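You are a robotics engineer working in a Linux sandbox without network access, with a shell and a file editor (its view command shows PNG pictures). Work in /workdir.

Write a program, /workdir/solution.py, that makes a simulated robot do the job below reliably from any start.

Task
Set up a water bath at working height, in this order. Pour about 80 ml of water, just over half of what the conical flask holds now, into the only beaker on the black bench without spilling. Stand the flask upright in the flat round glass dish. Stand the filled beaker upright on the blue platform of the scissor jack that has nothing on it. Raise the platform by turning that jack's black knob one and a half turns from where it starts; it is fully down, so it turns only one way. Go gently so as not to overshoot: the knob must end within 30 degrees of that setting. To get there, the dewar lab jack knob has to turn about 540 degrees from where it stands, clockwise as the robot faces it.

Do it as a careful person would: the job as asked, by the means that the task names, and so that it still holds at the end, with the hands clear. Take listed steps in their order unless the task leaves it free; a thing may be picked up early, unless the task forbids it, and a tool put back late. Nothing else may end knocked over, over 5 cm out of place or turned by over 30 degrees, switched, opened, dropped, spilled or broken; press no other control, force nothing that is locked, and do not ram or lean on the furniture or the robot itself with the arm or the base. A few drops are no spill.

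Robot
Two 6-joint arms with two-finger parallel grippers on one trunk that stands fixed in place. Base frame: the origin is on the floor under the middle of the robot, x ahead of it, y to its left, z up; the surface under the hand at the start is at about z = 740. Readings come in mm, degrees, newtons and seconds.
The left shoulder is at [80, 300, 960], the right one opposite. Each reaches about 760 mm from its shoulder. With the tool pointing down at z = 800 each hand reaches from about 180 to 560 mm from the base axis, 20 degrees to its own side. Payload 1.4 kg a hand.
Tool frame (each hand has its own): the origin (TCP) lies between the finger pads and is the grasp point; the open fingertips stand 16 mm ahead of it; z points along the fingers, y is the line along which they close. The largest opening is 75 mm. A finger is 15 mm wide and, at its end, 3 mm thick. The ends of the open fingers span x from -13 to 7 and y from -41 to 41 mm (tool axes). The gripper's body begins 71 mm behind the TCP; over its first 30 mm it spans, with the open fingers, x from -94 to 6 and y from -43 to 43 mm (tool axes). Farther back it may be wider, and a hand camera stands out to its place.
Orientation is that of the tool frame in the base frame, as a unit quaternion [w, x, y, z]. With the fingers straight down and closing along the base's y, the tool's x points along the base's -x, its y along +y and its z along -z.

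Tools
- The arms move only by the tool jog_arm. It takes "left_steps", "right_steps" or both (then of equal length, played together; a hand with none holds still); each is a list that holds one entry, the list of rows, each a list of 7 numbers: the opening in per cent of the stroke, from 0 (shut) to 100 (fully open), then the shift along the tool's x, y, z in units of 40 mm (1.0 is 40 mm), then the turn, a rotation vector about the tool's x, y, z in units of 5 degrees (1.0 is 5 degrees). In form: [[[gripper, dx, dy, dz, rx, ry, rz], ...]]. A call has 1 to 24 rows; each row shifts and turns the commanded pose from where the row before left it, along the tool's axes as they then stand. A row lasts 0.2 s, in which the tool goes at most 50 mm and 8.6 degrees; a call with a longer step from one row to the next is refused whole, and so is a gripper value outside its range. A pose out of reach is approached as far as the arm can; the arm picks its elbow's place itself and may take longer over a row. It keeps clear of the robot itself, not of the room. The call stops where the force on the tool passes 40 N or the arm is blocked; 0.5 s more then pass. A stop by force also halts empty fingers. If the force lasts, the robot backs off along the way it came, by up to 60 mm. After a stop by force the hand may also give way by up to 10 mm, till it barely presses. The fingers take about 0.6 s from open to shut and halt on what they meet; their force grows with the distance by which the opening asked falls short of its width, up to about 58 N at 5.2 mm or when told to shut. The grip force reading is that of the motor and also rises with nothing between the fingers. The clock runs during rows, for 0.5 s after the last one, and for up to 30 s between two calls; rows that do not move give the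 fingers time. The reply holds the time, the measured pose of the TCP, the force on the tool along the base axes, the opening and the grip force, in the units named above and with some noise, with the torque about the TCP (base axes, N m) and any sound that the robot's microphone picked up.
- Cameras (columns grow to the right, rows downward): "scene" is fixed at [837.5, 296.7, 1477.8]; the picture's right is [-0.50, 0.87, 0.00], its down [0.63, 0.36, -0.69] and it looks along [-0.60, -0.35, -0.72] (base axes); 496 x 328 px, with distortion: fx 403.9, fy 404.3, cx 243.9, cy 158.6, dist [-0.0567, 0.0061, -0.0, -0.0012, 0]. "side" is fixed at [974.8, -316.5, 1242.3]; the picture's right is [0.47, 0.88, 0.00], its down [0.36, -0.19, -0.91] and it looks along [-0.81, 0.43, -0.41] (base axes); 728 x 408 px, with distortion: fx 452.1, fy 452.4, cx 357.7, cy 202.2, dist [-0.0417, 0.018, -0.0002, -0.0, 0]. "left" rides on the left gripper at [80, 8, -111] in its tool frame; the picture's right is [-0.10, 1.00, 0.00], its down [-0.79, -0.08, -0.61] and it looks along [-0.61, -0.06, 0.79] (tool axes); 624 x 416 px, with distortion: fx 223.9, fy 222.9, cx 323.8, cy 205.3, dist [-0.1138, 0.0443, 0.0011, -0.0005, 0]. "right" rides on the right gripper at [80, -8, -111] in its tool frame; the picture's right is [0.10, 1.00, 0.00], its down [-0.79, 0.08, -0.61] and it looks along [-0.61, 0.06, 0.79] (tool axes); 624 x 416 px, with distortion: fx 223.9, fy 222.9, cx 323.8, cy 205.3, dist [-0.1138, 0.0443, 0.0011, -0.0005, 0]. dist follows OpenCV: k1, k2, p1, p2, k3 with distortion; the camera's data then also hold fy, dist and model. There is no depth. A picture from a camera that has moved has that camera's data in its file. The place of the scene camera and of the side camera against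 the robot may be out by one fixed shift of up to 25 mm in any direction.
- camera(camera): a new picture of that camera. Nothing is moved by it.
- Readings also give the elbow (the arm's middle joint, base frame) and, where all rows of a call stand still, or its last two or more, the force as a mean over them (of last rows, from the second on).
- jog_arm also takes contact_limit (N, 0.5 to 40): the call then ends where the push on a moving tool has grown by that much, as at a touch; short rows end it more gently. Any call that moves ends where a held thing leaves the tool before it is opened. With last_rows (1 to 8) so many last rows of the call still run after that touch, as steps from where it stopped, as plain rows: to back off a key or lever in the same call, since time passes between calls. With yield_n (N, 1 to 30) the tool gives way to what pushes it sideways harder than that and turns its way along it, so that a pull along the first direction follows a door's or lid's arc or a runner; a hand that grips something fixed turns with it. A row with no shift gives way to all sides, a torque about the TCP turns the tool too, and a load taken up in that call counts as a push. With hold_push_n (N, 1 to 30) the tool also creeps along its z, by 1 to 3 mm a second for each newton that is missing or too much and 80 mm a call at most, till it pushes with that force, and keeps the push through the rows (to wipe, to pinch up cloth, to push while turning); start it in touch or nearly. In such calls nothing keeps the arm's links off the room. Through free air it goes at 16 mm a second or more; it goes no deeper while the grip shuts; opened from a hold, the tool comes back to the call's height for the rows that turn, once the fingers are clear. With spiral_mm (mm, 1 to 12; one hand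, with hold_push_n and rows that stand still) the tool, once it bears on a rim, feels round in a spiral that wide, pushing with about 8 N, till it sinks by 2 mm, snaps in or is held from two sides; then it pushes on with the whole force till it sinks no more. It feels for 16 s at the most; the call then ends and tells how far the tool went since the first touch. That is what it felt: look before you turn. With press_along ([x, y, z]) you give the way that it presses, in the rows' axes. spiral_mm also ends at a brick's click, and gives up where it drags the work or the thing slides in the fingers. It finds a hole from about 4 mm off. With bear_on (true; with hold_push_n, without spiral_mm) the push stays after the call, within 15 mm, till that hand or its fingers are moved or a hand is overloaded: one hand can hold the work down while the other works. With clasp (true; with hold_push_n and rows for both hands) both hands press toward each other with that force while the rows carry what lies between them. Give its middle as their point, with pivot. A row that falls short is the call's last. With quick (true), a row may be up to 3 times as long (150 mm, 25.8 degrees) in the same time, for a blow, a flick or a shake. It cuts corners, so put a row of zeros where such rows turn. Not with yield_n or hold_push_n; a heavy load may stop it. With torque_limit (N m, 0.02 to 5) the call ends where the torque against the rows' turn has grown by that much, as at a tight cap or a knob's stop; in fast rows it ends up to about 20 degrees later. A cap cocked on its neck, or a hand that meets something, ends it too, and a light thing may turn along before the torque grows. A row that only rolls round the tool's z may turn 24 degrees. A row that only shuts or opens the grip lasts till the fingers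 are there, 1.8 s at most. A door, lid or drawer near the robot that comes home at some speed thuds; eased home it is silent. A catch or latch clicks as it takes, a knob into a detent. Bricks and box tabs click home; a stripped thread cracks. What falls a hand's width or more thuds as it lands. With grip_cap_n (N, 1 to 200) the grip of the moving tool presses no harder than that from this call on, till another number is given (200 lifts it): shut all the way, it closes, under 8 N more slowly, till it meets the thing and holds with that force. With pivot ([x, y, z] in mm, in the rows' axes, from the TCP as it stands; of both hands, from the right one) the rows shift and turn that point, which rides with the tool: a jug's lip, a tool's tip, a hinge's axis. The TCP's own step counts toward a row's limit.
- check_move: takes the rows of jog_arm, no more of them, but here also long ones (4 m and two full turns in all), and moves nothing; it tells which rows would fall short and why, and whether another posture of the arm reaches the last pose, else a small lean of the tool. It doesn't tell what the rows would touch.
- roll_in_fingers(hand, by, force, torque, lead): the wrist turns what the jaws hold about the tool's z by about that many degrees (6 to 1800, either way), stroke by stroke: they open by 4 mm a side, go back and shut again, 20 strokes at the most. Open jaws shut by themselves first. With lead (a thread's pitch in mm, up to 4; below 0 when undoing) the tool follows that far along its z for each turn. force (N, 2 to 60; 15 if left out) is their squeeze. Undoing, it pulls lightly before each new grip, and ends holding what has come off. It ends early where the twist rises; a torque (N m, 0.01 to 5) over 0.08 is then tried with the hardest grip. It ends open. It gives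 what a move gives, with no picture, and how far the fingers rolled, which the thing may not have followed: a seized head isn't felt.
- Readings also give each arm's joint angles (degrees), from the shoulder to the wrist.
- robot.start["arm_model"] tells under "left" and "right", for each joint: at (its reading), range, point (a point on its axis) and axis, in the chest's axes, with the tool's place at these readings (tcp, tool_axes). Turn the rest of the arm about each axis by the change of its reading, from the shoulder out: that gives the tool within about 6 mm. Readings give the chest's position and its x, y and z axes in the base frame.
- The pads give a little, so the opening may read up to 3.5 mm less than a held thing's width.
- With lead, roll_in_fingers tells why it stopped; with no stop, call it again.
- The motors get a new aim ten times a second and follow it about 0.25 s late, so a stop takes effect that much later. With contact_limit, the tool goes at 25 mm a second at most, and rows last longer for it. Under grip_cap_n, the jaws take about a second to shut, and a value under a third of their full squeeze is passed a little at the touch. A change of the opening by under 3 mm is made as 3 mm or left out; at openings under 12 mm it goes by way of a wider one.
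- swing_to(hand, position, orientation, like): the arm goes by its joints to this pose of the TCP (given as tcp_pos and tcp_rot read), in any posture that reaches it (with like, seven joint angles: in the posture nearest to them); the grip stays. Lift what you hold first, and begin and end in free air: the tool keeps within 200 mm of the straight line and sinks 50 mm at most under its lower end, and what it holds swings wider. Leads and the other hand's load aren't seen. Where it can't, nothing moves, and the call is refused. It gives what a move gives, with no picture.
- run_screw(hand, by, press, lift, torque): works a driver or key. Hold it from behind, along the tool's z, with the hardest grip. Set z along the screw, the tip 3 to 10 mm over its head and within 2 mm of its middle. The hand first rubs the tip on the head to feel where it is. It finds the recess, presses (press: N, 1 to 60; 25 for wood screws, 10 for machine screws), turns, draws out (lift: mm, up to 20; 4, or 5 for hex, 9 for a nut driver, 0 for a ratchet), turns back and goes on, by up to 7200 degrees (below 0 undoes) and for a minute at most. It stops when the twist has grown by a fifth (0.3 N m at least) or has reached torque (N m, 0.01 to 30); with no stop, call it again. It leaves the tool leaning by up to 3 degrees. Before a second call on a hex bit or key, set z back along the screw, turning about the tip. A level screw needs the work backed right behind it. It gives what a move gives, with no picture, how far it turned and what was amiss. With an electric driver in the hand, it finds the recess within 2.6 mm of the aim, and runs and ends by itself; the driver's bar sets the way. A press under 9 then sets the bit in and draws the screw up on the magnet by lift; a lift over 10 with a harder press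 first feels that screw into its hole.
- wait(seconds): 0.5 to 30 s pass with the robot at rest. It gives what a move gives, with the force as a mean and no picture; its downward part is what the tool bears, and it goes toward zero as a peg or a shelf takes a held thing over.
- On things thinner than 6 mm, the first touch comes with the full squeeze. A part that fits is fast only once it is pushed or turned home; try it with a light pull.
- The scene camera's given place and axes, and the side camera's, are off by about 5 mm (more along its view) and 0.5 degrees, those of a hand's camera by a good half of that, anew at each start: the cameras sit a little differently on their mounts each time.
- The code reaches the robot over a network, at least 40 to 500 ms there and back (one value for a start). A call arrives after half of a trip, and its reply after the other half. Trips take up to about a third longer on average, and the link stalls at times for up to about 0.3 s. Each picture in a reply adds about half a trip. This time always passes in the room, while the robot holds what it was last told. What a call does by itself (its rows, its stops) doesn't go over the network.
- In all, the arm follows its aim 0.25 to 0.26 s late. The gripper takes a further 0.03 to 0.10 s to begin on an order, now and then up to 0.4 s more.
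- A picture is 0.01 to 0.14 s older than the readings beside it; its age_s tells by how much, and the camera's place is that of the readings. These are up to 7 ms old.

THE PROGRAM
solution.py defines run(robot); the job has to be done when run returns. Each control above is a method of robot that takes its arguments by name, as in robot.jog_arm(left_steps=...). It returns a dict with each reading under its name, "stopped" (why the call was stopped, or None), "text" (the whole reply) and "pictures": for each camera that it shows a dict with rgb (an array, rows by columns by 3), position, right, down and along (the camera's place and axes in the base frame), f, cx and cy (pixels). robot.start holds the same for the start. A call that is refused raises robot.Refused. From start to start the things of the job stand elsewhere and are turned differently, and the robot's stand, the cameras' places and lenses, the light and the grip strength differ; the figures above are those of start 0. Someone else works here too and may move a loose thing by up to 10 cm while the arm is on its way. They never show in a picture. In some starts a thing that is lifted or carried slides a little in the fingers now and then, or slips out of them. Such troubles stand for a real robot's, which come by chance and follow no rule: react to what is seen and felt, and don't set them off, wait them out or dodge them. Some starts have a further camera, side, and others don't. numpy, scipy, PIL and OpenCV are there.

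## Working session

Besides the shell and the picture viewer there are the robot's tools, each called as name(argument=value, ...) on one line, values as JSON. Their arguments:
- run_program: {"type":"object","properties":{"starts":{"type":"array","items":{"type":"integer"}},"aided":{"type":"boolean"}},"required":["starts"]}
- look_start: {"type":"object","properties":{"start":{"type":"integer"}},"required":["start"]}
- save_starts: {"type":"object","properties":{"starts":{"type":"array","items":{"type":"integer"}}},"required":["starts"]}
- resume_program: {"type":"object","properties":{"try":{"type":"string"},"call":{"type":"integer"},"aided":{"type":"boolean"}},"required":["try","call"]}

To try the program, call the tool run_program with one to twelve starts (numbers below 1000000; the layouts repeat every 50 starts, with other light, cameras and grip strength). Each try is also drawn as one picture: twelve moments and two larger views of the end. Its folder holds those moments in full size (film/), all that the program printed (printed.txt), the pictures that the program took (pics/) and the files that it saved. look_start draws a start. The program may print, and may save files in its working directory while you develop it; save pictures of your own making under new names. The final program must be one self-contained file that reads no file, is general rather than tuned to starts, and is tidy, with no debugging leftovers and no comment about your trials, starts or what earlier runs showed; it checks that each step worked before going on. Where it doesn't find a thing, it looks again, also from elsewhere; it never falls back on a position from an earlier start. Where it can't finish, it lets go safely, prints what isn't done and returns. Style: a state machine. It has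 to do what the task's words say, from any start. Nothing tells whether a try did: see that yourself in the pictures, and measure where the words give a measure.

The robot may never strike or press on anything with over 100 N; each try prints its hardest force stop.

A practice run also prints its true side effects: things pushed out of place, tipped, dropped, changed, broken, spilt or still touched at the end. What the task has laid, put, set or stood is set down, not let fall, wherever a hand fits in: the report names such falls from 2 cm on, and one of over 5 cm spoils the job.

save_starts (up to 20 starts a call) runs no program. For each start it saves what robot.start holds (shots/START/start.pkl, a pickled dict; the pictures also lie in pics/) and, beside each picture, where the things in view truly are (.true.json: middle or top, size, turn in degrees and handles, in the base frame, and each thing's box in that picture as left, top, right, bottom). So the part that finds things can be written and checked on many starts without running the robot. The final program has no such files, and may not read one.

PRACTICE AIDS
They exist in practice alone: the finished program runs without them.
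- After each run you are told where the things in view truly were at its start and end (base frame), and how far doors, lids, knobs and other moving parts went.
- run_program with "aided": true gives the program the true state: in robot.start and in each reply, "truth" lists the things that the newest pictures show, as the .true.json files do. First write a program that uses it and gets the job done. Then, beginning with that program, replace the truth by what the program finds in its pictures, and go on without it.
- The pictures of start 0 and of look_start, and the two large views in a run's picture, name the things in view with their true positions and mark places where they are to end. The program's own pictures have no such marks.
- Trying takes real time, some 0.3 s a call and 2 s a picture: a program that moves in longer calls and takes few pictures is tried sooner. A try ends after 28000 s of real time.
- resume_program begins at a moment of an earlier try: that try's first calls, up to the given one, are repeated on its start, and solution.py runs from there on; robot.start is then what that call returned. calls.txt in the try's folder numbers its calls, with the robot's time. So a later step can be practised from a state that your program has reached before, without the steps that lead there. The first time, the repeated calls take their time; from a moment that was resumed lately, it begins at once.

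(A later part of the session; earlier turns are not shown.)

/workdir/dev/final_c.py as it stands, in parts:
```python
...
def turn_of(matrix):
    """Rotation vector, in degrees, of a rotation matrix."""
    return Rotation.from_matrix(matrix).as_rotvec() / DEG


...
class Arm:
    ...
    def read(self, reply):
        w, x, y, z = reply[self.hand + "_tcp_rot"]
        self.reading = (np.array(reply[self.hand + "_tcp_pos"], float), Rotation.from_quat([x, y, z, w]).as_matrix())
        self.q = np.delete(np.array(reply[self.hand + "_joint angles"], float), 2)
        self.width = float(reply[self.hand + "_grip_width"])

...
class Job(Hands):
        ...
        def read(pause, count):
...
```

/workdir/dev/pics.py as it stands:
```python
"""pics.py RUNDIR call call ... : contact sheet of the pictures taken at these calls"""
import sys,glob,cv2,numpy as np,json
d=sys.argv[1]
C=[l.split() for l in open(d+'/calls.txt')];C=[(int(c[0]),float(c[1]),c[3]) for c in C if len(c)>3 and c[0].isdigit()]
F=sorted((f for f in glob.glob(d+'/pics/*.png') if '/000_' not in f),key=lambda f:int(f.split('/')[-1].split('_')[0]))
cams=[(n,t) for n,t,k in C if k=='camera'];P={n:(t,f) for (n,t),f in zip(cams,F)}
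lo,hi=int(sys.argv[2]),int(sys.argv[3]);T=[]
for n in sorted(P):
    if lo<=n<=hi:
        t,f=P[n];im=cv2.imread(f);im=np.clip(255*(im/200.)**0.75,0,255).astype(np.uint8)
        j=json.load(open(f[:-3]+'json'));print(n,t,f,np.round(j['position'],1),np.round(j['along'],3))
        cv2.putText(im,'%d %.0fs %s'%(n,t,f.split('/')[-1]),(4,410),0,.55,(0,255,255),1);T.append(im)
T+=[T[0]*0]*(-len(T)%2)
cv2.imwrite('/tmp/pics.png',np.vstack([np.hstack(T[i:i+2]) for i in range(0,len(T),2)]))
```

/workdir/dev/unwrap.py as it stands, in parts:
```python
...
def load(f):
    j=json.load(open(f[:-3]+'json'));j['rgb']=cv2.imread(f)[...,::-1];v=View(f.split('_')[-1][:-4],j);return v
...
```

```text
truly, at the start (base frame, mm): conical flask middle [515.0, -221.0, 812.0], turned 97.0 degrees; lab beaker middle [304.0, 182.0, 787.0], turned -132.0 degrees; petri dish middle [338.0, -236.0, 747.0], turned 28.0 degrees; dewar lab jack top top [480.0, 50.0, 796.0], turned -90.0 degrees; dewar lab jack knob middle [383.0, 50.0, 768.0], turned to -0.0 degrees (shut 0.0, open 5040.0); lid middle [540.0, 410.0, 829.0], turned -90.0 degrees; soapy water tray middle [528.0, -350.0, 761.0], turned -90.0 degrees; silica sand jar middle [540.0, 410.0, 786.0], turned -90.0 degrees; lid middle [540.0, 490.0, 829.0], turned -90.0 degrees; front organiser lid middle [647.0, 327.0, 896.0], turned to -0.0 degrees (shut 0.0, open 100.0); silica gel jar middle [540.0, 490.0, 786.0], turned -90.0 degrees; wiping cloth middle [357.0, 528.0, 741.0], its own corners [[234.0, 654.0, 741.0], [230.0, 415.0, 741.0], [471.0, 408.0, 741.0], [476.0, 647.0, 741.0]], 100% lying open; dewar lab jack thrust collar middle [390.0, 50.0, 768.0], slid to -0.0 (shut -2.0, open 70.0); dewar lab jack platform middle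 [480.0, 50.0, 793.0], slid to -0.0 (shut 0.0, open 126.0); dewar lab jack lower inner arm middle [436.0, 50.0, 764.0], turned to -0.0 degrees (shut -2.0, open 62.0); lab thermometer middle [260.0, -500.0, 745.0], turned -90.0 degrees
truly, at the end (base frame, mm): conical flask middle [339.0, -238.0, 824.0], turned 79.0 degrees; lab beaker middle [486.0, 48.0, 857.0], turned -82.0 degrees; petri dish middle [339.0, -238.0, 747.0], turned 25.0 degrees; dewar lab jack top top [482.0, 50.0, 809.0], turned -90.0 degrees; dewar lab jack knob middle [386.0, 49.0, 775.0], turned to 539.7 degrees (shut 0.0, open 5040.0); lid middle [540.0, 410.0, 829.0], turned -90.0 degrees; front organiser lid middle [647.0, 327.0, 896.0], turned to -0.0 degrees (shut 0.0, open 100.0); silica sand jar middle [540.0, 410.0, 786.0], turned -90.0 degrees; soapy water tray middle [528.0, -350.0, 761.0], turned -90.0 degrees; second organiser lid middle [704.0, 327.0, 896.0], turned to -0.0 degrees (shut 0.0, open 100.0); slit foam collar middle [715.0, -336.0, 907.0]; silica gel jar middle [540.0, 490.0, 786.0], turned -90.0 degrees; foam pad middle [712.0, -334.0, 882.0]; ultrasonic cleaner lid middle [712.0, -346.0, 867.0], turned to -0.0 degrees (shut 0.0, open 100.0); wiping cloth middle [357.0, 528.0, 741.0], its own corners [[234.0, 654.0, 741.0], [230.0, 415.0, 741.0], [471.0, 408.0, 741.0], [476.0, 647.0, 741.0]], 100% lying open; third organiser lid middle [761.0, 327.0, 896.0], turned to -0.0 degrees (shut 0.0, open 100.0)
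truly, parts that move: dewar lab jack knob turns from 0 (shut) to 5040 (open) degrees: -0 at the start, -0 to 539.7 on the way, 539.7 at the end; front organiser lid turns from 0 (shut) to 100 (open) degrees: -0 at the start, -0 to -0 on the way, -0 at the end; dewar lab jack thrust collar slides from -2 (shut) to 70 (open) mm: -0 at the start, -0 to 6.8 on the way, 6.8 at the end; dewar lab jack platform slides from 0 (shut) to 126 (open) mm: -0 at the start, -0 to 13.5 on the way, 13.5 at the end; dewar lab jack lower inner arm turns from -2 (shut) to 62 (open) degrees: -0 at the start, -0 to 2.4 on the way, 2.4 at the end; second organiser lid turns from 0 (shut) to 100 (open) degrees: -0 at the start, -0 to -0 on the way, -0 at the end; dewar lab jack upper outer arm turns from -2 (shut) to 62 (open) degrees: -0 at the start, -0 to 4.8 on the way, 4.8 at the end; dewar lab jack lower outer arm turns from -2 (shut) to 62 (open) degrees: -0 at the start, -0 to 4.8 on the way, 4.8 at the end

start 231: the program ran to its end; ended at 1080 s after 546 calls; force stops 0; side effects: none; picture: runs/076_start231/film.png
truly, at the start (base frame, mm): conical flask middle [419.0, -253.0, 812.0], turned 15.0 degrees; lab beaker middle [590.0, 184.0, 787.0], turned 108.0 degrees; petri dish middle [221.0, -98.0, 747.0], turned 16.0 degrees; dewar lab jack top top [516.0, -92.0, 796.0], turned -135.0 degrees; dewar lab jack knob middle [448.0, -23.0, 768.0], turned to -0.0 degrees (shut 0.0, open 5040.0); soapy water tray middle [267.0, -409.0, 761.0], turned -135.0 degrees; ultrasonic cleaner start key middle [467.0, -457.0, 815.0], slid to -0.0 (shut 0.0, open 2.0); foam pad middle [409.0, -528.0, 882.0]; slit foam collar middle [409.0, -532.0, 907.0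]; ultrasonic cleaner lid middle [400.0, -536.0, 867.0], turned to -0.0 degrees (shut 0.0, open 100.0); ultrasonic cleaner middle [408.0, -541.0, 802.0], turned -136.0 degrees; spare lead plug middle [513.0, -453.0, 748.0], turned -135.0 degrees; dewar lab jack platform middle [516.0, -92.0, 793.0], slid to -0.0 (shut 0.0, open 126.0); dewar lab jack upper outer arm middle [539.0, -114.0, 779.0], turned to -0.0 degrees (shut -2.0, open 62.0); dewar lab jack upper inner arm middle [494.0, -70.0, 779.0], turned to -0.0 degrees (shut -2.0, open 62.0); dewar lab jack lower outer arm middle [547.0, -123.0, 764.0], turned to -0.0 degrees (shut -2.0, open 62.0)
truly, at the end (base frame, mm): conical flask middle [222.0, -94.0, 824.0], turned -91.0 degrees; lab beaker middle [514.0, -97.0, 857.0], turned 78.0 degrees; petri dish middle [223.0, -94.0, 747.0], turned 16.0 degrees; dewar lab jack top top [516.0, -91.0, 809.0], turned -135.0 degrees; dewar lab jack knob middle [448.0, -23.0, 775.0], turned to 539.5 degrees (shut 0.0, open 5040.0); slit foam collar middle [409.0, -532.0, 907.0]; foam pad middle [409.0, -528.0, 882.0]; ultrasonic cleaner lid middle [400.0, -536.0, 867.0], turned to -0.0 degrees (shut 0.0, open 100.0); ultrasonic cleaner start key middle [467.0, -457.0, 815.0], slid to -0.0 (shut 0.0, open 2.0); ultrasonic cleaner middle [408.0, -541.0, 802.0], turned -136.0 degrees; spare lead plug middle [513.0, -453.0, 748.0], turned -135.0 degrees; soapy water tray middle [267.0, -409.0, 761.0], turned -135.0 degrees; lower rod holder bolt middle [556.0, -699.0, 1075.0], turned to 0.0 degrees (shut 0.0, open 360.0); method sheet middle [593.0, -375.0, 740.0], its own corners [[568.0, -219.0, 740.0], [438.0, -346.0, 740.0], [617.0, -530.0, 740.0], [748.0, -404.0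, 740.0]], 100% lying open; dewar lab jack platform middle [516.0, -91.0, 807.0], slid to 13.5 (shut 0.0, open 126.0); lower rod holder middle [530.0, -725.0, 1078.0], slid to 0.0 (shut 0.0, open 170.0)
truly, parts that move: dewar lab jack knob turns from 0 (shut) to 5040 (open) degrees: -0 at the start, -0 to 539.5 on the way, 539.5 at the end; ultrasonic cleaner start key slides from 0 (shut) to 2 (open) mm: -0 at the start, -0 to -0 on the way, -0 at the end; ultrasonic cleaner lid turns from 0 (shut) to 100 (open) degrees: -0 at the start, -0 to -0 on the way, -0 at the end; dewar lab jack platform slides from 0 (shut) to 126 (open) mm: -0 at the start, -0 to 13.5 on the way, 13.5 at the end; dewar lab jack upper outer arm turns from -2 (shut) to 62 (open) degrees: -0 at the start, -0 to 4.8 on the way, 4.8 at the end; dewar lab jack upper inner arm turns from -2 (shut) to 62 (open) degrees: -0 at the start, -0 to 4.8 on the way, 4.8 at the end; dewar lab jack lower outer arm turns from -2 (shut) to 62 (open) degrees: -0 at the start, -0 to 4.8 on the way, 4.8 at the end; dewar lab jack lower inner arm turns from -2 (shut) to 62 (open) degrees: -0 at the start, -0 to 2.4 on the way, 2.4 at the end
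Trouble: the right arm was stopped: stopped in row 7 (right hand): the held thing left the tool; the commanded pose is now the measured one

start 232: the program ran to its end; ended at 791 s after 515 calls; force stops 0; side effects: none; picture: runs/076_start232/film.png
truly, at the start (base frame, mm): conical flask middle [549.0, -236.0, 812.0], turned 109.0 degrees; lab beaker middle [538.0, 225.0, 787.0], turned 126.0 degrees; petri dish middle [406.0, -212.0, 747.0], turned -83.0 degrees; dewar lab jack top top [530.0, 0.0, 796.0], turned -90.0 degrees; dewar lab jack knob middle [433.0, 0.0, 768.0], turned to -0.0 degrees (shut 0.0, open 5040.0); lid middle [590.0, 360.0, 829.0], turned -90.0 degrees; silica sand jar middle [590.0, 360.0, 786.0], turned -90.0 degrees; wiping cloth middle [407.0, 478.0, 741.0], its own corners [[284.0, 604.0, 741.0], [280.0, 365.0, 741.0], [521.0, 358.0, 741.0], [526.0, 597.0, 741.0]], 100% lying open; lid middle [590.0, 440.0, 829.0], turned -90.0 degrees; soapy water tray middle [578.0, -400.0, 761.0], turned -90.0 degrees; silica gel jar middle [590.0, 440.0, 786.0], turned -90.0 degrees; front organiser lid middle [697.0, 277.0, 896.0], turned to -0.0 degrees (shut 0.0, open 100.0); lab thermometer middle [310.0, -550.0, 745.0], turned -90.0 degrees; dewar lab jack thrust collar middle [440.0, 0.0, 768.0], slid to -0.0 (shut -2.0, open 70.0); marker pen middle [380.0, -600.0, 749.0], turned -90.0 degrees; dewar lab jack lower inner arm middle [486.0, 0.0, 764.0], turned to -0.0 degrees (shut -2.0, open 62.0)
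truly, at the end (base frame, mm): conical flask middle [408.0, -213.0, 824.0], turned 123.0 degrees; lab beaker middle [528.0, -2.0, 857.0], turned 124.0 degrees; petri dish middle [408.0, -213.0, 747.0], turned -85.0 degrees; dewar lab jack top top [528.0, 0.0, 809.0], turned -90.0 degrees; dewar lab jack knob middle [432.0, 0.0, 775.0], turned to 538.5 degrees (shut 0.0, open 5040.0); lid middle [590.0, 360.0, 829.0], turned -90.0 degrees; lid middle [590.0, 440.0, 829.0], turned -90.0 degrees; front organiser lid middle [697.0, 277.0, 896.0], turned to -0.0 degrees (shut 0.0, open 100.0); silica sand jar middle [590.0, 360.0, 786.0], turned -90.0 degrees; silica gel jar middle [590.0, 440.0, 786.0], turned -90.0 degrees; wiping cloth middle [407.0, 478.0, 741.0], its own corners [[284.0, 604.0, 741.0], [280.0, 365.0, 741.0], [521.0, 358.0, 741.0], [526.0, 597.0, 741.0]], 100% lying open; soapy water tray middle [578.0, -400.0, 761.0], turned -90.0 degrees; second organiser lid middle [754.0, 277.0, 896.0], turned to -0.0 degrees (shut 0.0, open 100.0); slit foam collar middle [765.0, -386.0, 907.0]; foam pad middle [762.0, -384.0, 882.0]; lab thermometer middle [310.0, -550.0, 745.0], turned -90.0 degrees
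truly, parts that move: dewar lab jack knob turns from 0 (shut) to 5040 (open) degrees: -0 at the start, -0 to 538.5 on the way, 538.5 at the end; front organiser lid turns from 0 (shut) to 100 (open) degrees: -0 at the start, -0 to -0 on the way, -0 at the end; dewar lab jack thrust collar slides from -2 (shut) to 70 (open) mm: -0 at the start, -0 to 6.8 on the way, 6.8 at the end; dewar lab jack lower inner arm turns from -2 (shut) to 62 (open) degrees: -0 at the start, -0 to 2.4 on the way, 2.4 at the end; second organiser lid turns from 0 (shut) to 100 (open) degrees: -0 at the start, -0 to -0 on the way, -0 at the end; dewar lab jack platform slides from 0 (shut) to 126 (open) mm: -0 at the start, -0 to 13.5 on the way, 13.5 at the end; dewar lab jack upper outer arm turns from -2 (shut) to 62 (open) degrees: -0 at the start, -0 to 4.8 on the way, 4.8 at the end; dewar lab jack lower outer arm turns from -2 (shut) to 62 (open) degrees: -0 at the start, -0 to 4.8 on the way, 4.8 at the end

start 233: the program ran to its end; ended at 1785 s after 1078 calls; force stops 0; side effects: beaker a tipped; spilled 28 ml or g; spilled 45 ml, which were soaked up; dewar jack was pushed out of place; something was spilt; picture: runs/076_start233/film.png
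truly, at the start (base frame, mm): conical flask middle [572.0, -223.0, 812.0], turned 100.0 degrees; lab beaker middle [523.0, 170.0, 787.0], turned -107.0 degrees; petri dish middle [448.0, -360.0, 747.0], turned -29.0 degrees; dewar lab jack top top [530.0, 0.0, 796.0], turned -90.0 degrees; dewar lab jack knob middle [433.0, 0.0, 768.0], turned to -0.0 degrees (shut 0.0, open 5040.0); lid middle [590.0, 360.0, 829.0], turned -90.0 degrees; silica sand jar middle [590.0, 360.0, 786.0], turned -90.0 degrees; wiping cloth middle [407.0, 478.0, 741.0], its own corners [[284.0, 604.0, 741.0], [280.0, 365.0, 741.0], [521.0, 358.0, 741.0], [526.0, 597.0, 741.0]], 100% lying open; lid middle [590.0, 440.0, 829.0], turned -90.0 degrees; soapy water tray middle [578.0, -400.0, 761.0], turned -90.0 degrees; silica gel jar middle [590.0, 440.0, 786.0], turned -90.0 degrees; front organiser lid middle [697.0, 277.0, 896.0], turned to -0.0 degrees (shut 0.0, open 100.0); lab thermometer middle [310.0, -550.0, 745.0], turned -90.0 degrees; dewar lab jack thrust collar middle [440.0, 0.0, 768.0], slid to -0.0 (shut -2.0, open 70.0); marker pen middle [380.0, -600.0, 749.0], turned -90.0 degrees; dewar lab jack lower inner arm middle [486.0, 0.0, 764.0], turned to -0.0 degrees (shut -2.0, open 62.0)
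truly, at the end (base frame, mm): conical flask middle [451.0, -363.0, 824.0], turned 86.0 degrees; lab beaker middle [539.0, 134.0, 773.0], turned -164.0 degrees; petri dish middle [451.0, -363.0, 747.0], turned -31.0 degrees; dewar lab jack top top [528.0, -82.0, 796.0], turned -88.0 degrees; dewar lab jack knob middle [431.0, -85.0, 768.0], turned to -0.0 degrees (shut 0.0, open 5040.0); lid middle [590.0, 360.0, 829.0], turned -90.0 degrees; lid middle [590.0, 440.0, 829.0], turned -90.0 degrees; front organiser lid middle [697.0, 277.0, 896.0], turned to -0.0 degrees (shut 0.0, open 100.0); silica sand jar middle [590.0, 360.0, 786.0], turned -90.0 degrees; silica gel jar middle [590.0, 440.0, 786.0], turned -90.0 degrees; wiping cloth middle [407.0, 478.0, 741.0], its own corners [[284.0, 604.0, 741.0], [280.0, 365.0, 741.0], [521.0, 358.0, 741.0], [526.0, 597.0, 741.0]], 100% lying open; soapy water tray middle [578.0, -400.0, 761.0], turned -90.0 degrees; second organiser lid middle [754.0, 277.0, 896.0], turned to -0.0 degrees (shut 0.0, open 100.0); slit foam collar middle [765.0, -386.0, 907.0]; foam pad middle [762.0, -384.0, 882.0]; lab thermometer middle [310.0, -550.0, 745.0], turned -90.0 degrees
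truly, parts that move: dewar lab jack knob turns from 0 (shut) to 5040 (open) degrees: -0 at the start, -0 to -0 on the way, -0 at the end; front organiser lid turns from 0 (shut) to 100 (open) degrees: -0 at the start, -0 to -0 on the way, -0 at the end; dewar lab jack thrust collar slides from -2 (shut) to 70 (open) mm: -0 at the start, -0 to -0 on the way, -0 at the end; dewar lab jack lower inner arm turns from -2 (shut) to 62 (open) degrees: -0 at the start, -0 to -0 on the way, -0 at the end; second organiser lid turns from 0 (shut) to 100 (open) degrees: -0 at the start, -0 to -0 on the way, -0 at the end; dewar lab jack platform slides from 0 (shut) to 126 (open) mm: -0 at the start, -0 to -0 on the way, -0 at the end; dewar lab jack upper outer arm turns from -2 (shut) to 62 (open) degrees: -0 at the start, -0 to -0 on the way, -0 at the end; dewar lab jack lower outer arm turns from -2 (shut) to 62 (open) degrees: -0 at the start, -0 to -0 on the way, -0 at the end
Trouble: the beaker has slid in the fingers
Trouble: the beaker is not seen on the platform
Trouble: not found: the beaker
Trouble: not found: the beaker
Trouble: not found: the beaker
Trouble: not found: the beaker
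Trouble: not found: the beaker
Trouble: not found: the beaker
Trouble: not found: the beaker
Trouble: not found: the beaker
Not done: standing the beaker on the jack
Not done: turning the knob

start 234: the program ran to its end; ended at 812 s after 487 calls; force stops 0; side effects: none; picture: runs/076_start234/film.png
truly, at the start (base frame, mm): conical flask middle [521.0, -202.0, 812.0], turned 21.0 degrees; lab beaker middle [305.0, 212.0, 787.0], turned -37.0 degrees; petri dish middle [401.0, -306.0, 747.0], turned -93.0 degrees; dewar lab jack top top [480.0, 0.0, 796.0], turned -90.0 degrees; dewar lab jack knob middle [383.0, 0.0, 768.0], turned to -0.0 degrees (shut 0.0, open 5040.0); lid middle [540.0, 360.0, 829.0], turned -90.0 degrees; silica sand jar middle [540.0, 360.0, 786.0], turned -90.0 degrees; soapy water tray middle [528.0, -400.0, 761.0], turned -90.0 degrees; lid middle [540.0, 440.0, 829.0], turned -90.0 degrees; silica gel jar middle [540.0, 440.0, 786.0], turned -90.0 degrees; wiping cloth middle [357.0, 478.0, 741.0], its own corners [[234.0, 604.0, 741.0], [230.0, 365.0, 741.0], [471.0, 358.0, 741.0], [476.0, 597.0, 741.0]], 100% lying open; front organiser lid middle [647.0, 277.0, 896.0], turned to -0.0 degrees (shut 0.0, open 100.0); second organiser lid middle [704.0, 277.0, 896.0], turned to -0.0 degrees (shut 0.0, open 100.0); ultrasonic cleaner start key middle [704.0, -293.0, 815.0], slid to -0.0 (shut 0.0, open 2.0); lab thermometer middle [260.0, -550.0, 745.0], turned -90.0 degrees; dewar lab jack thrust collar middle [390.0, 0.0, 768.0], slid to -0.0 (shut -2.0, open 70.0)
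truly, at the end (base frame, mm): conical flask middle [402.0, -307.0, 824.0], turned 11.0 degrees; lab beaker middle [478.0, -2.0, 857.0], turned -3.0 degrees; petri dish middle [402.0, -306.0, 747.0], turned -94.0 degrees; dewar lab jack top top [479.0, 0.0, 809.0], turned -90.0 degrees; dewar lab jack knob middle [383.0, 0.0, 775.0], turned to 540.0 degrees (shut 0.0, open 5040.0); lid middle [540.0, 360.0, 829.0], turned -90.0 degrees; lid middle [540.0, 440.0, 829.0], turned -90.0 degrees; front organiser lid middle [647.0, 277.0, 896.0], turned to -0.0 degrees (shut 0.0, open 100.0); silica sand jar middle [540.0, 360.0, 786.0], turned -90.0 degrees; silica gel jar middle [540.0, 440.0, 786.0], turned -90.0 degrees; slit foam collar middle [715.0, -386.0, 907.0]; soapy water tray middle [528.0, -400.0, 761.0], turned -90.0 degrees; second organiser lid middle [704.0, 277.0, 896.0], turned to -0.0 degrees (shut 0.0, open 100.0); foam pad middle [712.0, -384.0, 882.0]; ultrasonic cleaner lid middle [712.0, -396.0, 867.0], turned to -0.0 degrees (shut 0.0, open 100.0); wiping cloth middle [357.0, 478.0, 741.0], its own corners [[234.0, 604.0, 741.0], [230.0, 365.0, 741.0], [471.0, 358.0, 741.0], [476.0, 597.0, 741.0]], 100% lying open
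truly, parts that move: dewar lab jack knob turns from 0 (shut) to 5040 (open) degrees: -0 at the start, -0 to 540 on the way, 540 at the end; front organiser lid turns from 0 (shut) to 100 (open) degrees: -0 at the start, -0 to -0 on the way, -0 at the end; second organiser lid turns from 0 (shut) to 100 (open) degrees: -0 at the start, -0 to -0 on the way, -0 at the end; ultrasonic cleaner start key slides from 0 (shut) to 2 (open) mm: -0 at the start, -0 to -0 on the way, -0 at the end; dewar lab jack thrust collar slides from -2 (shut) to 70 (open) mm: -0 at the start, -0 to 6.8 on the way, 6.8 at the end; dewar lab jack platform slides from 0 (shut) to 126 (open) mm: -0 at the start, -0 to 13.5 on the way, 13.5 at the end; dewar lab jack upper inner arm turns from -2 (shut) to 62 (open) degrees: -0 at the start, -0 to 4.8 on the way, 4.8 at the end; dewar lab jack lower inner arm turns from -2 (shut) to 62 (open) degrees: -0 at the start, -0 to 2.4 on the way, 2.4 at the end

start 235: the program ran to its end; ended at 805 s after 495 calls; force stops 0; side effects: none; picture: runs/076_start235/film.png
truly, at the start (base frame, mm): conical flask middle [585.0, -187.0, 812.0], turned 118.0 degrees; lab beaker middle [501.0, 306.0, 787.0], turned 179.0 degrees; petri dish middle [386.0, -293.0, 747.0], turned 82.0 degrees; dewar lab jack top top [530.0, 0.0, 796.0], turned -90.0 degrees; dewar lab jack knob middle [433.0, 0.0, 768.0], turned to -0.0 degrees (shut 0.0, open 5040.0); lid middle [590.0, 360.0, 829.0], turned -90.0 degrees; wiping cloth middle [407.0, 478.0, 741.0], its own corners [[284.0, 604.0, 741.0], [280.0, 365.0, 741.0], [521.0, 358.0, 741.0], [526.0, 597.0, 741.0]], 100% lying open; silica sand jar middle [590.0, 360.0, 786.0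], turned -90.0 degrees; lid middle [590.0, 440.0, 829.0], turned -90.0 degrees; soapy water tray middle [578.0, -400.0, 761.0], turned -90.0 degrees; silica gel jar middle [590.0, 440.0, 786.0], turned -90.0 degrees; front organiser lid middle [697.0, 277.0, 896.0], turned to -0.0 degrees (shut 0.0, open 100.0); lab thermometer middle [310.0, -550.0, 745.0], turned -90.0 degrees; dewar lab jack thrust collar middle [440.0, 0.0, 768.0], slid to -0.0 (shut -2.0, open 70.0); marker pen middle [380.0, -600.0, 749.0], turned -90.0 degrees; dewar lab jack upper inner arm middle [498.0, 0.0, 779.0], turned to -0.0 degrees (shut -2.0, open 62.0)
truly, at the end (base frame, mm): conical flask middle [388.0, -294.0, 824.0], turned 106.0 degrees; lab beaker middle [535.0, -2.0, 857.0], turned 149.0 degrees; petri dish middle [388.0, -294.0, 747.0], turned 79.0 degrees; dewar lab jack top top [533.0, 0.0, 809.0], turned -90.0 degrees; dewar lab jack knob middle [437.0, -1.0, 775.0], turned to 539.2 degrees (shut 0.0, open 5040.0); lid middle [590.0, 360.0, 829.0], turned -90.0 degrees; lid middle [590.0, 440.0, 829.0], turned -90.0 degrees; front organiser lid middle [697.0, 277.0, 896.0], turned to -0.0 degrees (shut 0.0, open 100.0); silica sand jar middle [590.0, 360.0, 786.0], turned -90.0 degrees; silica gel jar middle [590.0, 440.0, 786.0], turned -90.0 degrees; soapy water tray middle [578.0, -400.0, 761.0], turned -90.0 degrees; wiping cloth middle [407.0, 478.0, 741.0], its own corners [[284.0, 604.0, 741.0], [280.0, 365.0, 741.0], [521.0, 358.0, 741.0], [526.0, 597.0, 741.0]], 100% lying open; slit foam collar middle [765.0, -386.0, 907.0]; second organiser lid middle [754.0, 277.0, 896.0], turned to -0.0 degrees (shut 0.0, open 100.0); foam pad middle [762.0, -384.0,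 882.0]; lab thermometer middle [310.0, -550.0, 745.0], turned -90.0 degrees
truly, parts that move: dewar lab jack knob turns from 0 (shut) to 5040 (open) degrees: -0 at the start, -0 to 539.2 on the way, 539.2 at the end; front organiser lid turns from 0 (shut) to 100 (open) degrees: -0 at the start, -0 to -0 on the way, -0 at the end; dewar lab jack thrust collar slides from -2 (shut) to 70 (open) mm: -0 at the start, -0 to 6.8 on the way, 6.8 at the end; dewar lab jack upper inner arm turns from -2 (shut) to 62 (open) degrees: -0 at the start, -0 to 4.8 on the way, 4.8 at the end; second organiser lid turns from 0 (shut) to 100 (open) degrees: -0 at the start, -0 to -0 on the way, -0 at the end; dewar lab jack platform slides from 0 (shut) to 126 (open) mm: -0 at the start, -0 to 13.5 on the way, 13.5 at the end; dewar lab jack lower inner arm turns from -2 (shut) to 62 (open) degrees: -0 at the start, -0 to 2.4 on the way, 2.4 at the end; dewar lab jack upper outer arm turns from -2 (shut) to 62 (open) degrees: -0 at the start, -0 to 4.8 on the way, 4.8 at the end
```

```bash
cd /workdir; awk '$3=="s"{printf "%s %s %s;", $1,$2,substr($4,1,3)}' runs/076_start233/calls.txt | tr ';' '\n' | awk '$2>480 && $2<760' | tr '\n' ';'; ls runs/076_start233/film
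```

```text
316 480.4 jog;317 482.2 wai;318 482.5 cam;319 484.9 jog;320 486.6 wai;321 486.9 cam;322 489.3 jog;323 491.1 wai;324 491.4 cam;325 493.8 jog;326 495.5 wai;327 495.8 cam;328 498.2 jog;329 500.0 wai;330 500.3 cam;331 502.6 jog;332 504.4 wai;333 504.7 cam;334 506.9 jog;335 508.7 wai;336 508.9 cam;337 511.1 jog;338 512.9 wai;339 513.2 cam;340 515.4 jog;341 518.7 wai;342 519.0 cam;343 519.4 cam;344 521.4 jog;345 524.7 wai;346 525.0 cam;347 525.4 cam;348 527.4 jog;349 530.7 wai;350 531.0 cam;351 531.4 cam;352 533.2 jog;353 536.4 wai;354 536.7 cam;355 537.2 cam;356 539.7 jog;357 545.5 wai;358 545.8 cam;359 546.2 cam;360 546.7 cam;361 551.3 jog;362 554.5 wai;363 554.8 cam;364 555.3 cam;365 557.1 jog;366 560.4 wai;367 560.6 cam;368 561.1 cam;369 563.7 jog;370 569.5 wai;371 569.7 cam;372 570.2 cam;373 570.6 cam;374 574.6 jog;375 577.2 jog;376 578.4 jog;377 578.7 cam;378 580.6 jog;379 582.0 jog;380 583.4 jog;381 584.8 jog;382 586.2 jog;383 587.6 jog;384 589.0 jog;385 590.4 jog;386 591.8 jog;387 593.2 jog;388 594.6 jog;389 596.0 jog;390 597.4 jog;391 598.6 jog;392 598.9 cam;393 601.1 jog;394 602.3 jog;395 603.5 jog;396 604.6 jog;397 606.9 jog;398 608.1 jog;399 609.2 jog;400 610.5 jog;401 612.5 jog;402 614.2 jog;403 617.6 jog;404 621.9 jog;405 624.5 jog;406 625.7 jog;407 626.0 cam;408 627.7 jog;409 630.0 jog;410 631.1 jog;411 631.4 cam;412 633.0 jog;413 634.1 jog;414 634.4 cam;415 636.9 jog;416 638.1 jog;417 638.4 cam;418 640.9 jog;419 643.5 jog;420 644.7 jog;421 645.9 jog;422 647.5 jog;423 649.3 jog;424 651.5 jog;425 652.7 jog;426 652.9 cam;427 654.9 jog;428 656.3 jog;429 657.7 jog;430 659.1 jog;431 660.5 jog;432 661.9 jog;433 663.3 jog;434 664.7 jog;435 666.1 jog;436 667.5 jog;437 668.7 jog;438 669.9 jog;439 670.2 cam;440 672.3 jog;441 673.7 jog;442 675.1 jog;443 676.5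 jog;444 677.7 jog;445 678.0 cam;446 680.4 jog;447 681.6 jog;448 682.8 jog;449 684.4 jog;450 685.6 jog;451 686.8 jog;452 687.9 jog;453 688.9 jog;454 689.9 jog;455 690.9 jog;456 691.9 jog;457 692.9 jog;458 693.9 jog;459 694.9 jog;460 695.9 jog;461 696.9 jog;462 697.9 jog;463 698.9 jog;464 699.9 jog;465 700.9 jog;466 701.9 jog;467 702.9 jog;468 704.0 jog;469 705.0 jog;470 706.0 jog;471 707.0 jog;472 708.0 jog;473 709.0 jog;474 710.4 jog;475 711.8 jog;476 715.2 jog;477 716.8 jog;478 718.0 jog;479 718.3 cam;480 721.4 jog;481 722.5 jog;482 722.8 cam;483 725.6 jog;484 728.2 jog;485 729.4 jog;486 729.7 cam;487 731.5 jog;488 733.7 jog;489 734.9 jog;490 735.2 cam;491 737.8 jog;492 739.0 jog;493 739.3 cam;494 741.8 jog;495 743.0 jog;496 744.2 jog;497 746.8 jog;498 748.0 jog;499 749.2 jog;500 750.6 jog;501 751.8 jog;502 753.6 jog;503 755.8 jog;504 757.0 jog;505 757.3 cam;506 759.0 jog;00_0s.png
01_47s.png
02_94s.png
03_179s.png
04_277s.png
05_425s.png
06_618s.png
07_765s.png
08_942s.png
09_1227s.png
10_1516s.png
11_1785s.png
```

View /workdir/runs/076_start233/film.png

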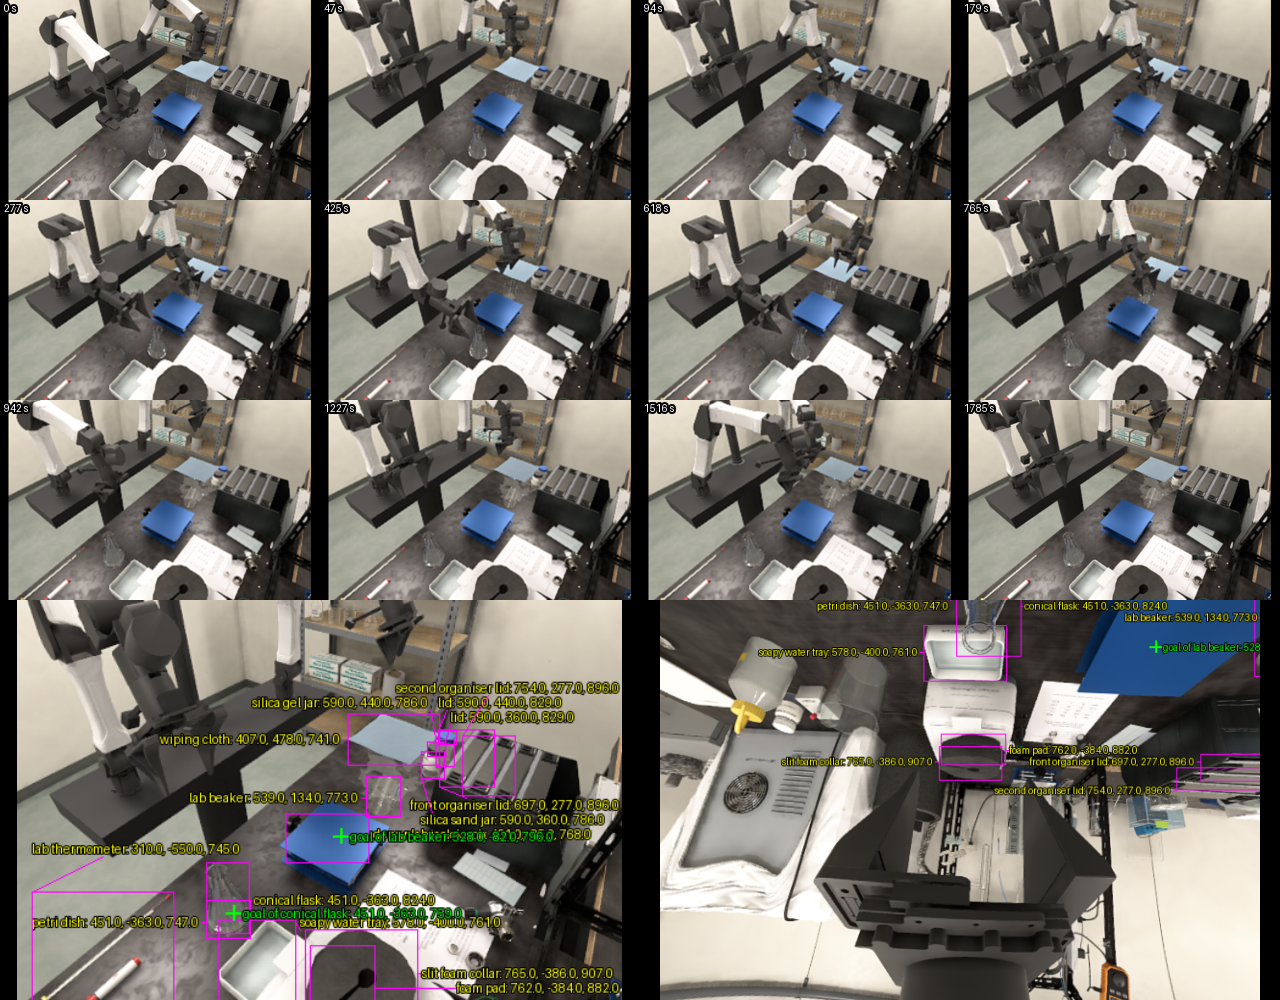

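```bash
cd /workdir && awk '$3=="s"{printf "%s %s %s;", $1,$2,substr($4,1,3)}' runs/076_start233/calls.txt | tr ';' '\n' | awk '$2>756 && $2<815' | tr '\n' ';'; echo; python3 dev/pics.py runs/076_start233 493 532
```

```text
504 757.0 jog;505 757.3 cam;506 759.0 jog;507 760.4 jog;508 761.8 jog;509 763.2 jog;510 764.6 jog;511 766.0 jog;512 767.2 jog;513 768.4 jog;514 768.7 cam;515 771.3 jog;516 772.5 jog;517 773.6 jog;518 776.0 jog;519 777.2 jog;520 779.0 jog;521 780.4 jog;522 783.8 jog;523 785.5 jog;524 786.6 jog;525 786.9 cam;526 789.1 jog;527 790.3 jog;528 790.6 cam;529 794.7 jog;530 798.1 jog;531 799.3 jog;532 799.6 cam;533 801.8 jog;534 803.0 jog;535 803.2 cam;536 804.7 jog;537 805.9 jog;538 809.7 jog;539 813.1 jog;540 814.3 jog;541 814.6 cam;
493 739.3 runs/076_start233/pics/545_left.png [336.7 227.4 840.6] [ 0.936 -0.346 -0.062]
505 757.3 runs/076_start233/pics/557_left.png [374.9 216.3 818.9] [ 0.932 -0.342  0.118]
514 768.7 runs/076_start233/pics/567_left.png [419.3  95.4 876.7] [ 0.84  -0.537  0.074]
525 786.9 runs/076_start233/pics/578_left.png [ 371.    93.8 1010.2] [ 0.784 -0.531 -0.322]
528 790.6 runs/076_start233/pics/581_left.png [ 337.8    1.8 1010.3] [ 0.941 -0.088 -0.326]
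532 799.6 runs/076_start233/pics/585_right.png [ 373.  -102.5 1011.7] [ 0.767  0.495 -0.409]
```

View /tmp/pics.png

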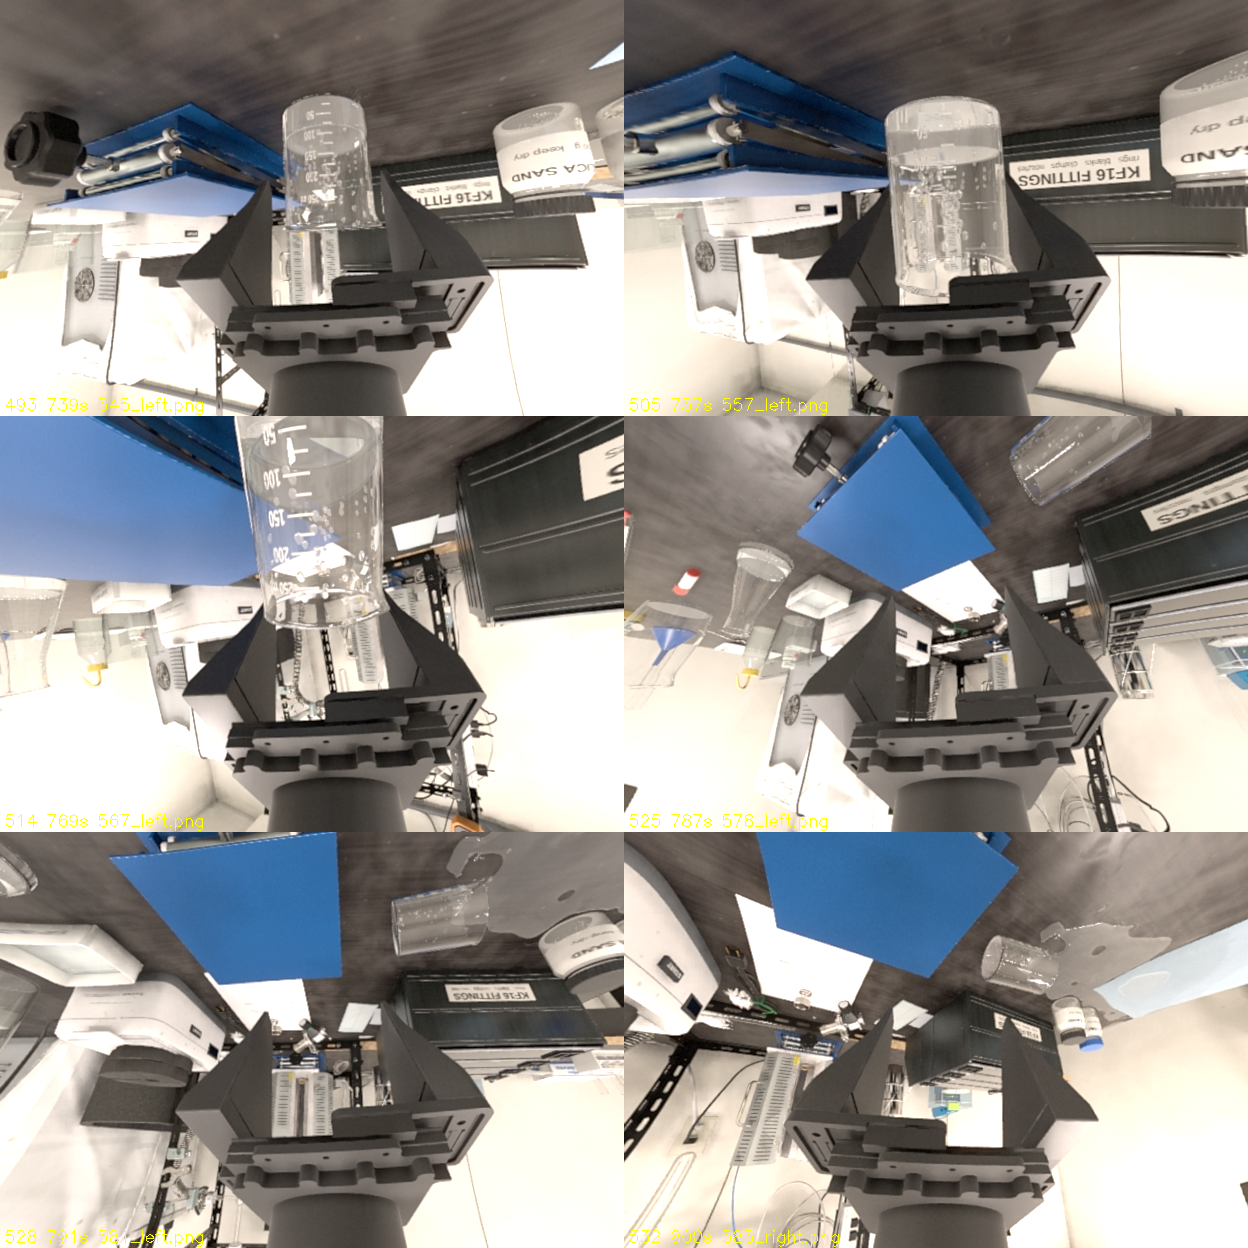

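```bash
cd /workdir
cat > dev/track.py <<'EOF'
exec(open('/workdir/dev/load.py').read())
import pickle
rows=[]
for f in sorted(glob.glob('runs/05[47]_*/log.pkl')+glob.glob('runs/064_*/log.pkl')):
    Q=pickle.load(open(f,'rb'))['q']
    for i,e in enumerate(Q):
        if e['grasp'] is None or e['n']!=3 or i==0: continue
        p=Q[i-1]
        if p['hand']!=e['hand']: continue
        step=np.linalg.norm(e['aim'][0]-p['aim'][0])
        if step<12: continue
        d=e['pose'][0]-e['aim'][0]
        rows.append((f[5:17],i,e['width']>50,np.hypot(*d[:2]),d[2],step,np.linalg.norm(turn_of(e['pose'][1].T@e['aim'][1]))))
for b in(True,False):
    R=[r for r in rows if r[2]==b];h=np.array([r[3] for r in R]);z=np.array([r[4] for r in R]);a=np.array([r[6] for r in R])
    print('beaker' if b else 'flask',len(R),'horiz',np.percentile(h,[50,90,99,100]).round(1),'z',np.percentile(z,[0,1,50,99,100]).round(1),'ang',np.percentile(a,[50,99,100]).round(1))
    print([(r[0],r[1],round(r[3],1)) for r in sorted(R,key=lambda r:-r[3])[:5]])
EOF
python3 dev/track.py; sed -n '/^class Calibration/,$p' src/p2_cal.py | head -120; grep -n "def smooth" -A16 src/*.py | cut -d- -f3- | head -24
```

```text
beaker 242 horiz [1.3 2.5 3.8 5.5] z [-7.3 -5.9 -1.9  1.3  5. ] ang [0.4 0.9 1.3]
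[('054_start168', 308, np.float64(5.5)), ('054_start168', 307, np.float64(5.3)), ('054_start168', 309, np.float64(3.8)), ('054_start168', 312, np.float64(3.8)), ('057_start179', 238, np.float64(3.6))]
flask 1065 horiz [1.5 2.9 5.2 5.9] z [-8.8 -6.9 -1.4  4.3  7.1] ang [0.5 1.5 2.3]
[('064_start176', 136, np.float64(5.9)), ('057_start176', 135, np.float64(5.9)), ('057_start181', 133, np.float64(5.8)), ('057_start176', 132, np.float64(5.8)), ('057_start176', 134, np.float64(5.7))]
class Calibration:
    """Where the hands and their cameras truly are, fitted to the jack's edges in all pictures so far.

    Per arm: six joint offsets, a shift and turn of its root, and a shift and turn of the camera on its mount.
    Each picture has a little slack of its own on top of that.
    """

    SPREAD = np.r_[0.7, 0.7, 0.7, 2.2, 2.2, 2.2, 5, 3, 2, 0.3, 0.4, 0.3, 2, 2, 2, 0.3, 0.3, 0.3]
    SLACK = np.r_[0.7, 0.7, 0.7, 0.13, 0.13, 0.13]

    def __init__(self, jack=None):
        self.errors = {hand: np.zeros(18) for hand in SIDE}
        self.jack, self.views = jack, []

    def merit(self):
        """How many marks in all its views the fit explains."""
        return sum((abs(self.jack.misfit(view, view.jack_marks)) < 1).sum() for view in self.views)

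    def true_chain(self, hand, q, e=None):
        """The arm's points and the tool's axes at these joint readings, with its errors as fitted or as given."""
        e = self.errors[hand] if e is None else e
        (points, R), tilt = chain(hand, q + e[:6]), turn(e[9:12])
        return arm_root(hand) + e[6:9] + (points - arm_root(hand)) @ tilt.T, tilt @ R

    def true_pose(self, hand, q, e=None):
        points, R = self.true_chain(hand, q, e)
        return points[-1], R

    def joints_for(self, hand, pose):
        """The joint readings at which the tool truly has this pose, or None."""
        e = self.errors[hand]
        tilt = turn(e[9:12])
        q = inverse(hand, (arm_root(hand) + tilt.T @ (pose[0] - arm_root(hand) - e[6:9]), tilt.T @ pose[1]))
        return None if q is None else q - e[:6]

    def camera_pose(self, view, e):
        p0, R0 = forward(view.name, view.joints)
        p, R = self.true_pose(view.name, view.joints, e)
        return p + R @ (R0.T @ (view.given[0] - p0) + e[12:15]), R @ turn(e[15:18]) @ R0.T @ view.given[1]

    def place(self, view):
        p, R = self.camera_pose(view, self.errors[view.name])
        view.p, view.R = p + view.slack[:3], turn(view.slack[3:]) @ R

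    def lock_on(self, view, jack, spread):
        """Aligns one view by itself with the jack, from several first guesses; keeps the marks if they fit."""
        best = (0, None)
        guesses = [(0, 0, 0)] + ([] if spread < 1 else [(3, 0, 0), (-3, 0, 0), (0, 3, 0), (0, -3, 0)])
        prior = spread * np.r_[6, 6, 6, 3, 3, 3]
        for guess in guesses:
            x = np.r_[0, 0, 0, view.R @ np.array(guess, float)]
            for reach in (r for r in (24, 12, 6, 3, 2.5) if r <= 24 * spread):
                marks = jack.marks(view.shifted(x), reach)
                if len(marks[0]) < 20:
                    break
                x = least_squares(lambda y: np.r_[jack.misfit(view.shifted(y), marks), y / prior], x,
                                  loss="soft_l1" if reach > 20 else "cauchy", f_scale=reach / 5, max_nfev=12).x
            else:
                close = abs(jack.misfit(view.shifted(x), marks)) < 1.0
                merit = close.sum() - 2 * np.sum((x / prior) ** 2)
                if merit > best[0] and (np.bincount(marks[0][close] % 4, minlength=4) >= 6).sum() >= 2:
                    best = (merit, (marks[0][close], marks[1][close]))
        view.jack_marks = best[1] if best[0] >= 25 else None
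        return view.jack_marks is not None

    def add(self, view, spread):
        """Places a new view, and learns from it if it shows the jack."""
        self.place(view)
        if self.jack is not None and self.lock_on(view, self.jack, spread):
            kept = copy.copy(view)
            kept.rgb, kept.free, kept.layers = None, None, {}
            self.views.append(kept)
            self.solve()
            view.p, view.R, view.slack = kept.p, kept.R, kept.slack

    def solve(self, rounds=4):
        first = {"left": 3, "right": 21}
        for _ in range(rounds):
            n = 39 + 6 * len(self.views)
            weight = 1 / np.r_[1e3, 1e3, 1e3, self.SPREAD, self.SPREAD, np.tile(self.SLACK, len(self.views))] ** 2
            state = np.concatenate([np.zeros(3), self.errors["left"], self.errors["right"]] + [v.slack for v in self.views])
            for k, view in enumerate(self.views):
                weight[39 + 6 * k:45 + 6 * k] /= 1 + np.sum((view.slack / self.SLACK) ** 2) / 15
            normal, pull = np.diag(weight), -weight * state
            for k, view in enumerate(self.views):
                e, jack = self.errors[view.name], self.jack
                r = jack.misfit(view, view.jack_marks)
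                by_pose = np.array([jack.misfit(view.shifted(d), view.jack_marks) - r for d in np.eye(6) * 0.01]).T / 0.01
                by_jack = np.array([Jack(*(np.r_[jack.origin[:2], jack.yaw] + d)).misfit(view, view.jack_marks) - r
                                    for d in np.eye(3) * 0.01]).T / 0.01
                if "sensitivity" not in view.layers:
                    p0, R0 = self.camera_pose(view, e)
                    view.layers["sensitivity"] = np.array([np.r_[p - p0, turn_of(R @ R0.T)] for p, R in (
                        self.camera_pose(view, e + d) for d in np.eye(18) * 0.01)]).T / 0.01
                J = np.zeros((len(r), n))
                J[:, :3], J[:, 39 + 6 * k:45 + 6 * k] = by_jack, by_pose
                J[:, first[view.name]:first[view.name] + 18] = by_pose @ view.layers["sensitivity"]
                w = 1 / 0.6 ** 2 / (1 + (r / max(0.6, 1.5 * np.median(abs(r)))) ** 2)
                normal += J.T @ (J * w[:, None])
                pull -= J.T @ (r * w)
            step = np.linalg.solve(normal, pull)
            self.jack = Jack(*(np.r_[self.jack.origin[:2], self.jack.yaw] + step[:3]))
            for hand, i in first.items():
                self.errors[hand] = self.errors[hand] + step[i:i + 18]
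            for k, view in enumerate(self.views):
                view.slack = view.slack + step[39 + 6 * k:45 + 6 * k]
                self.place(view)
src/p1_geom.py:97:def smooth(stations, step, angle):
    """Poses along a chain of straight lines, evenly paced but easing in and out."""
    lengths = [max(np.linalg.norm(b[0] - a[0]) / step, np.linalg.norm(turn_of(a[1].T @ b[1])) / angle, 1e-6)
               for a, b in zip(stations, stations[1:])]
    gone = np.r_[0, np.cumsum(lengths)]
    n = int(np.ceil(gone[-1])) + 3
    pace = np.cumsum(np.minimum(np.minimum(np.arange(1, n + 1), np.arange(n, 0, -1)), 4))
    poses = []
    for t in np.interp(pace / pace[-1] * gone[-1], gone, np.arange(len(gone))):
        i = min(int(t), len(lengths) - 1)
        (p, R), (p1, R1) = stations[i:i + 2]
        poses.append((p + (p1 - p) * (t - i), R @ turn(turn_of(R.T @ R1) * (t - i))))
    return poses


# ---------------------------------------------------------------- the arms' kinematics
```

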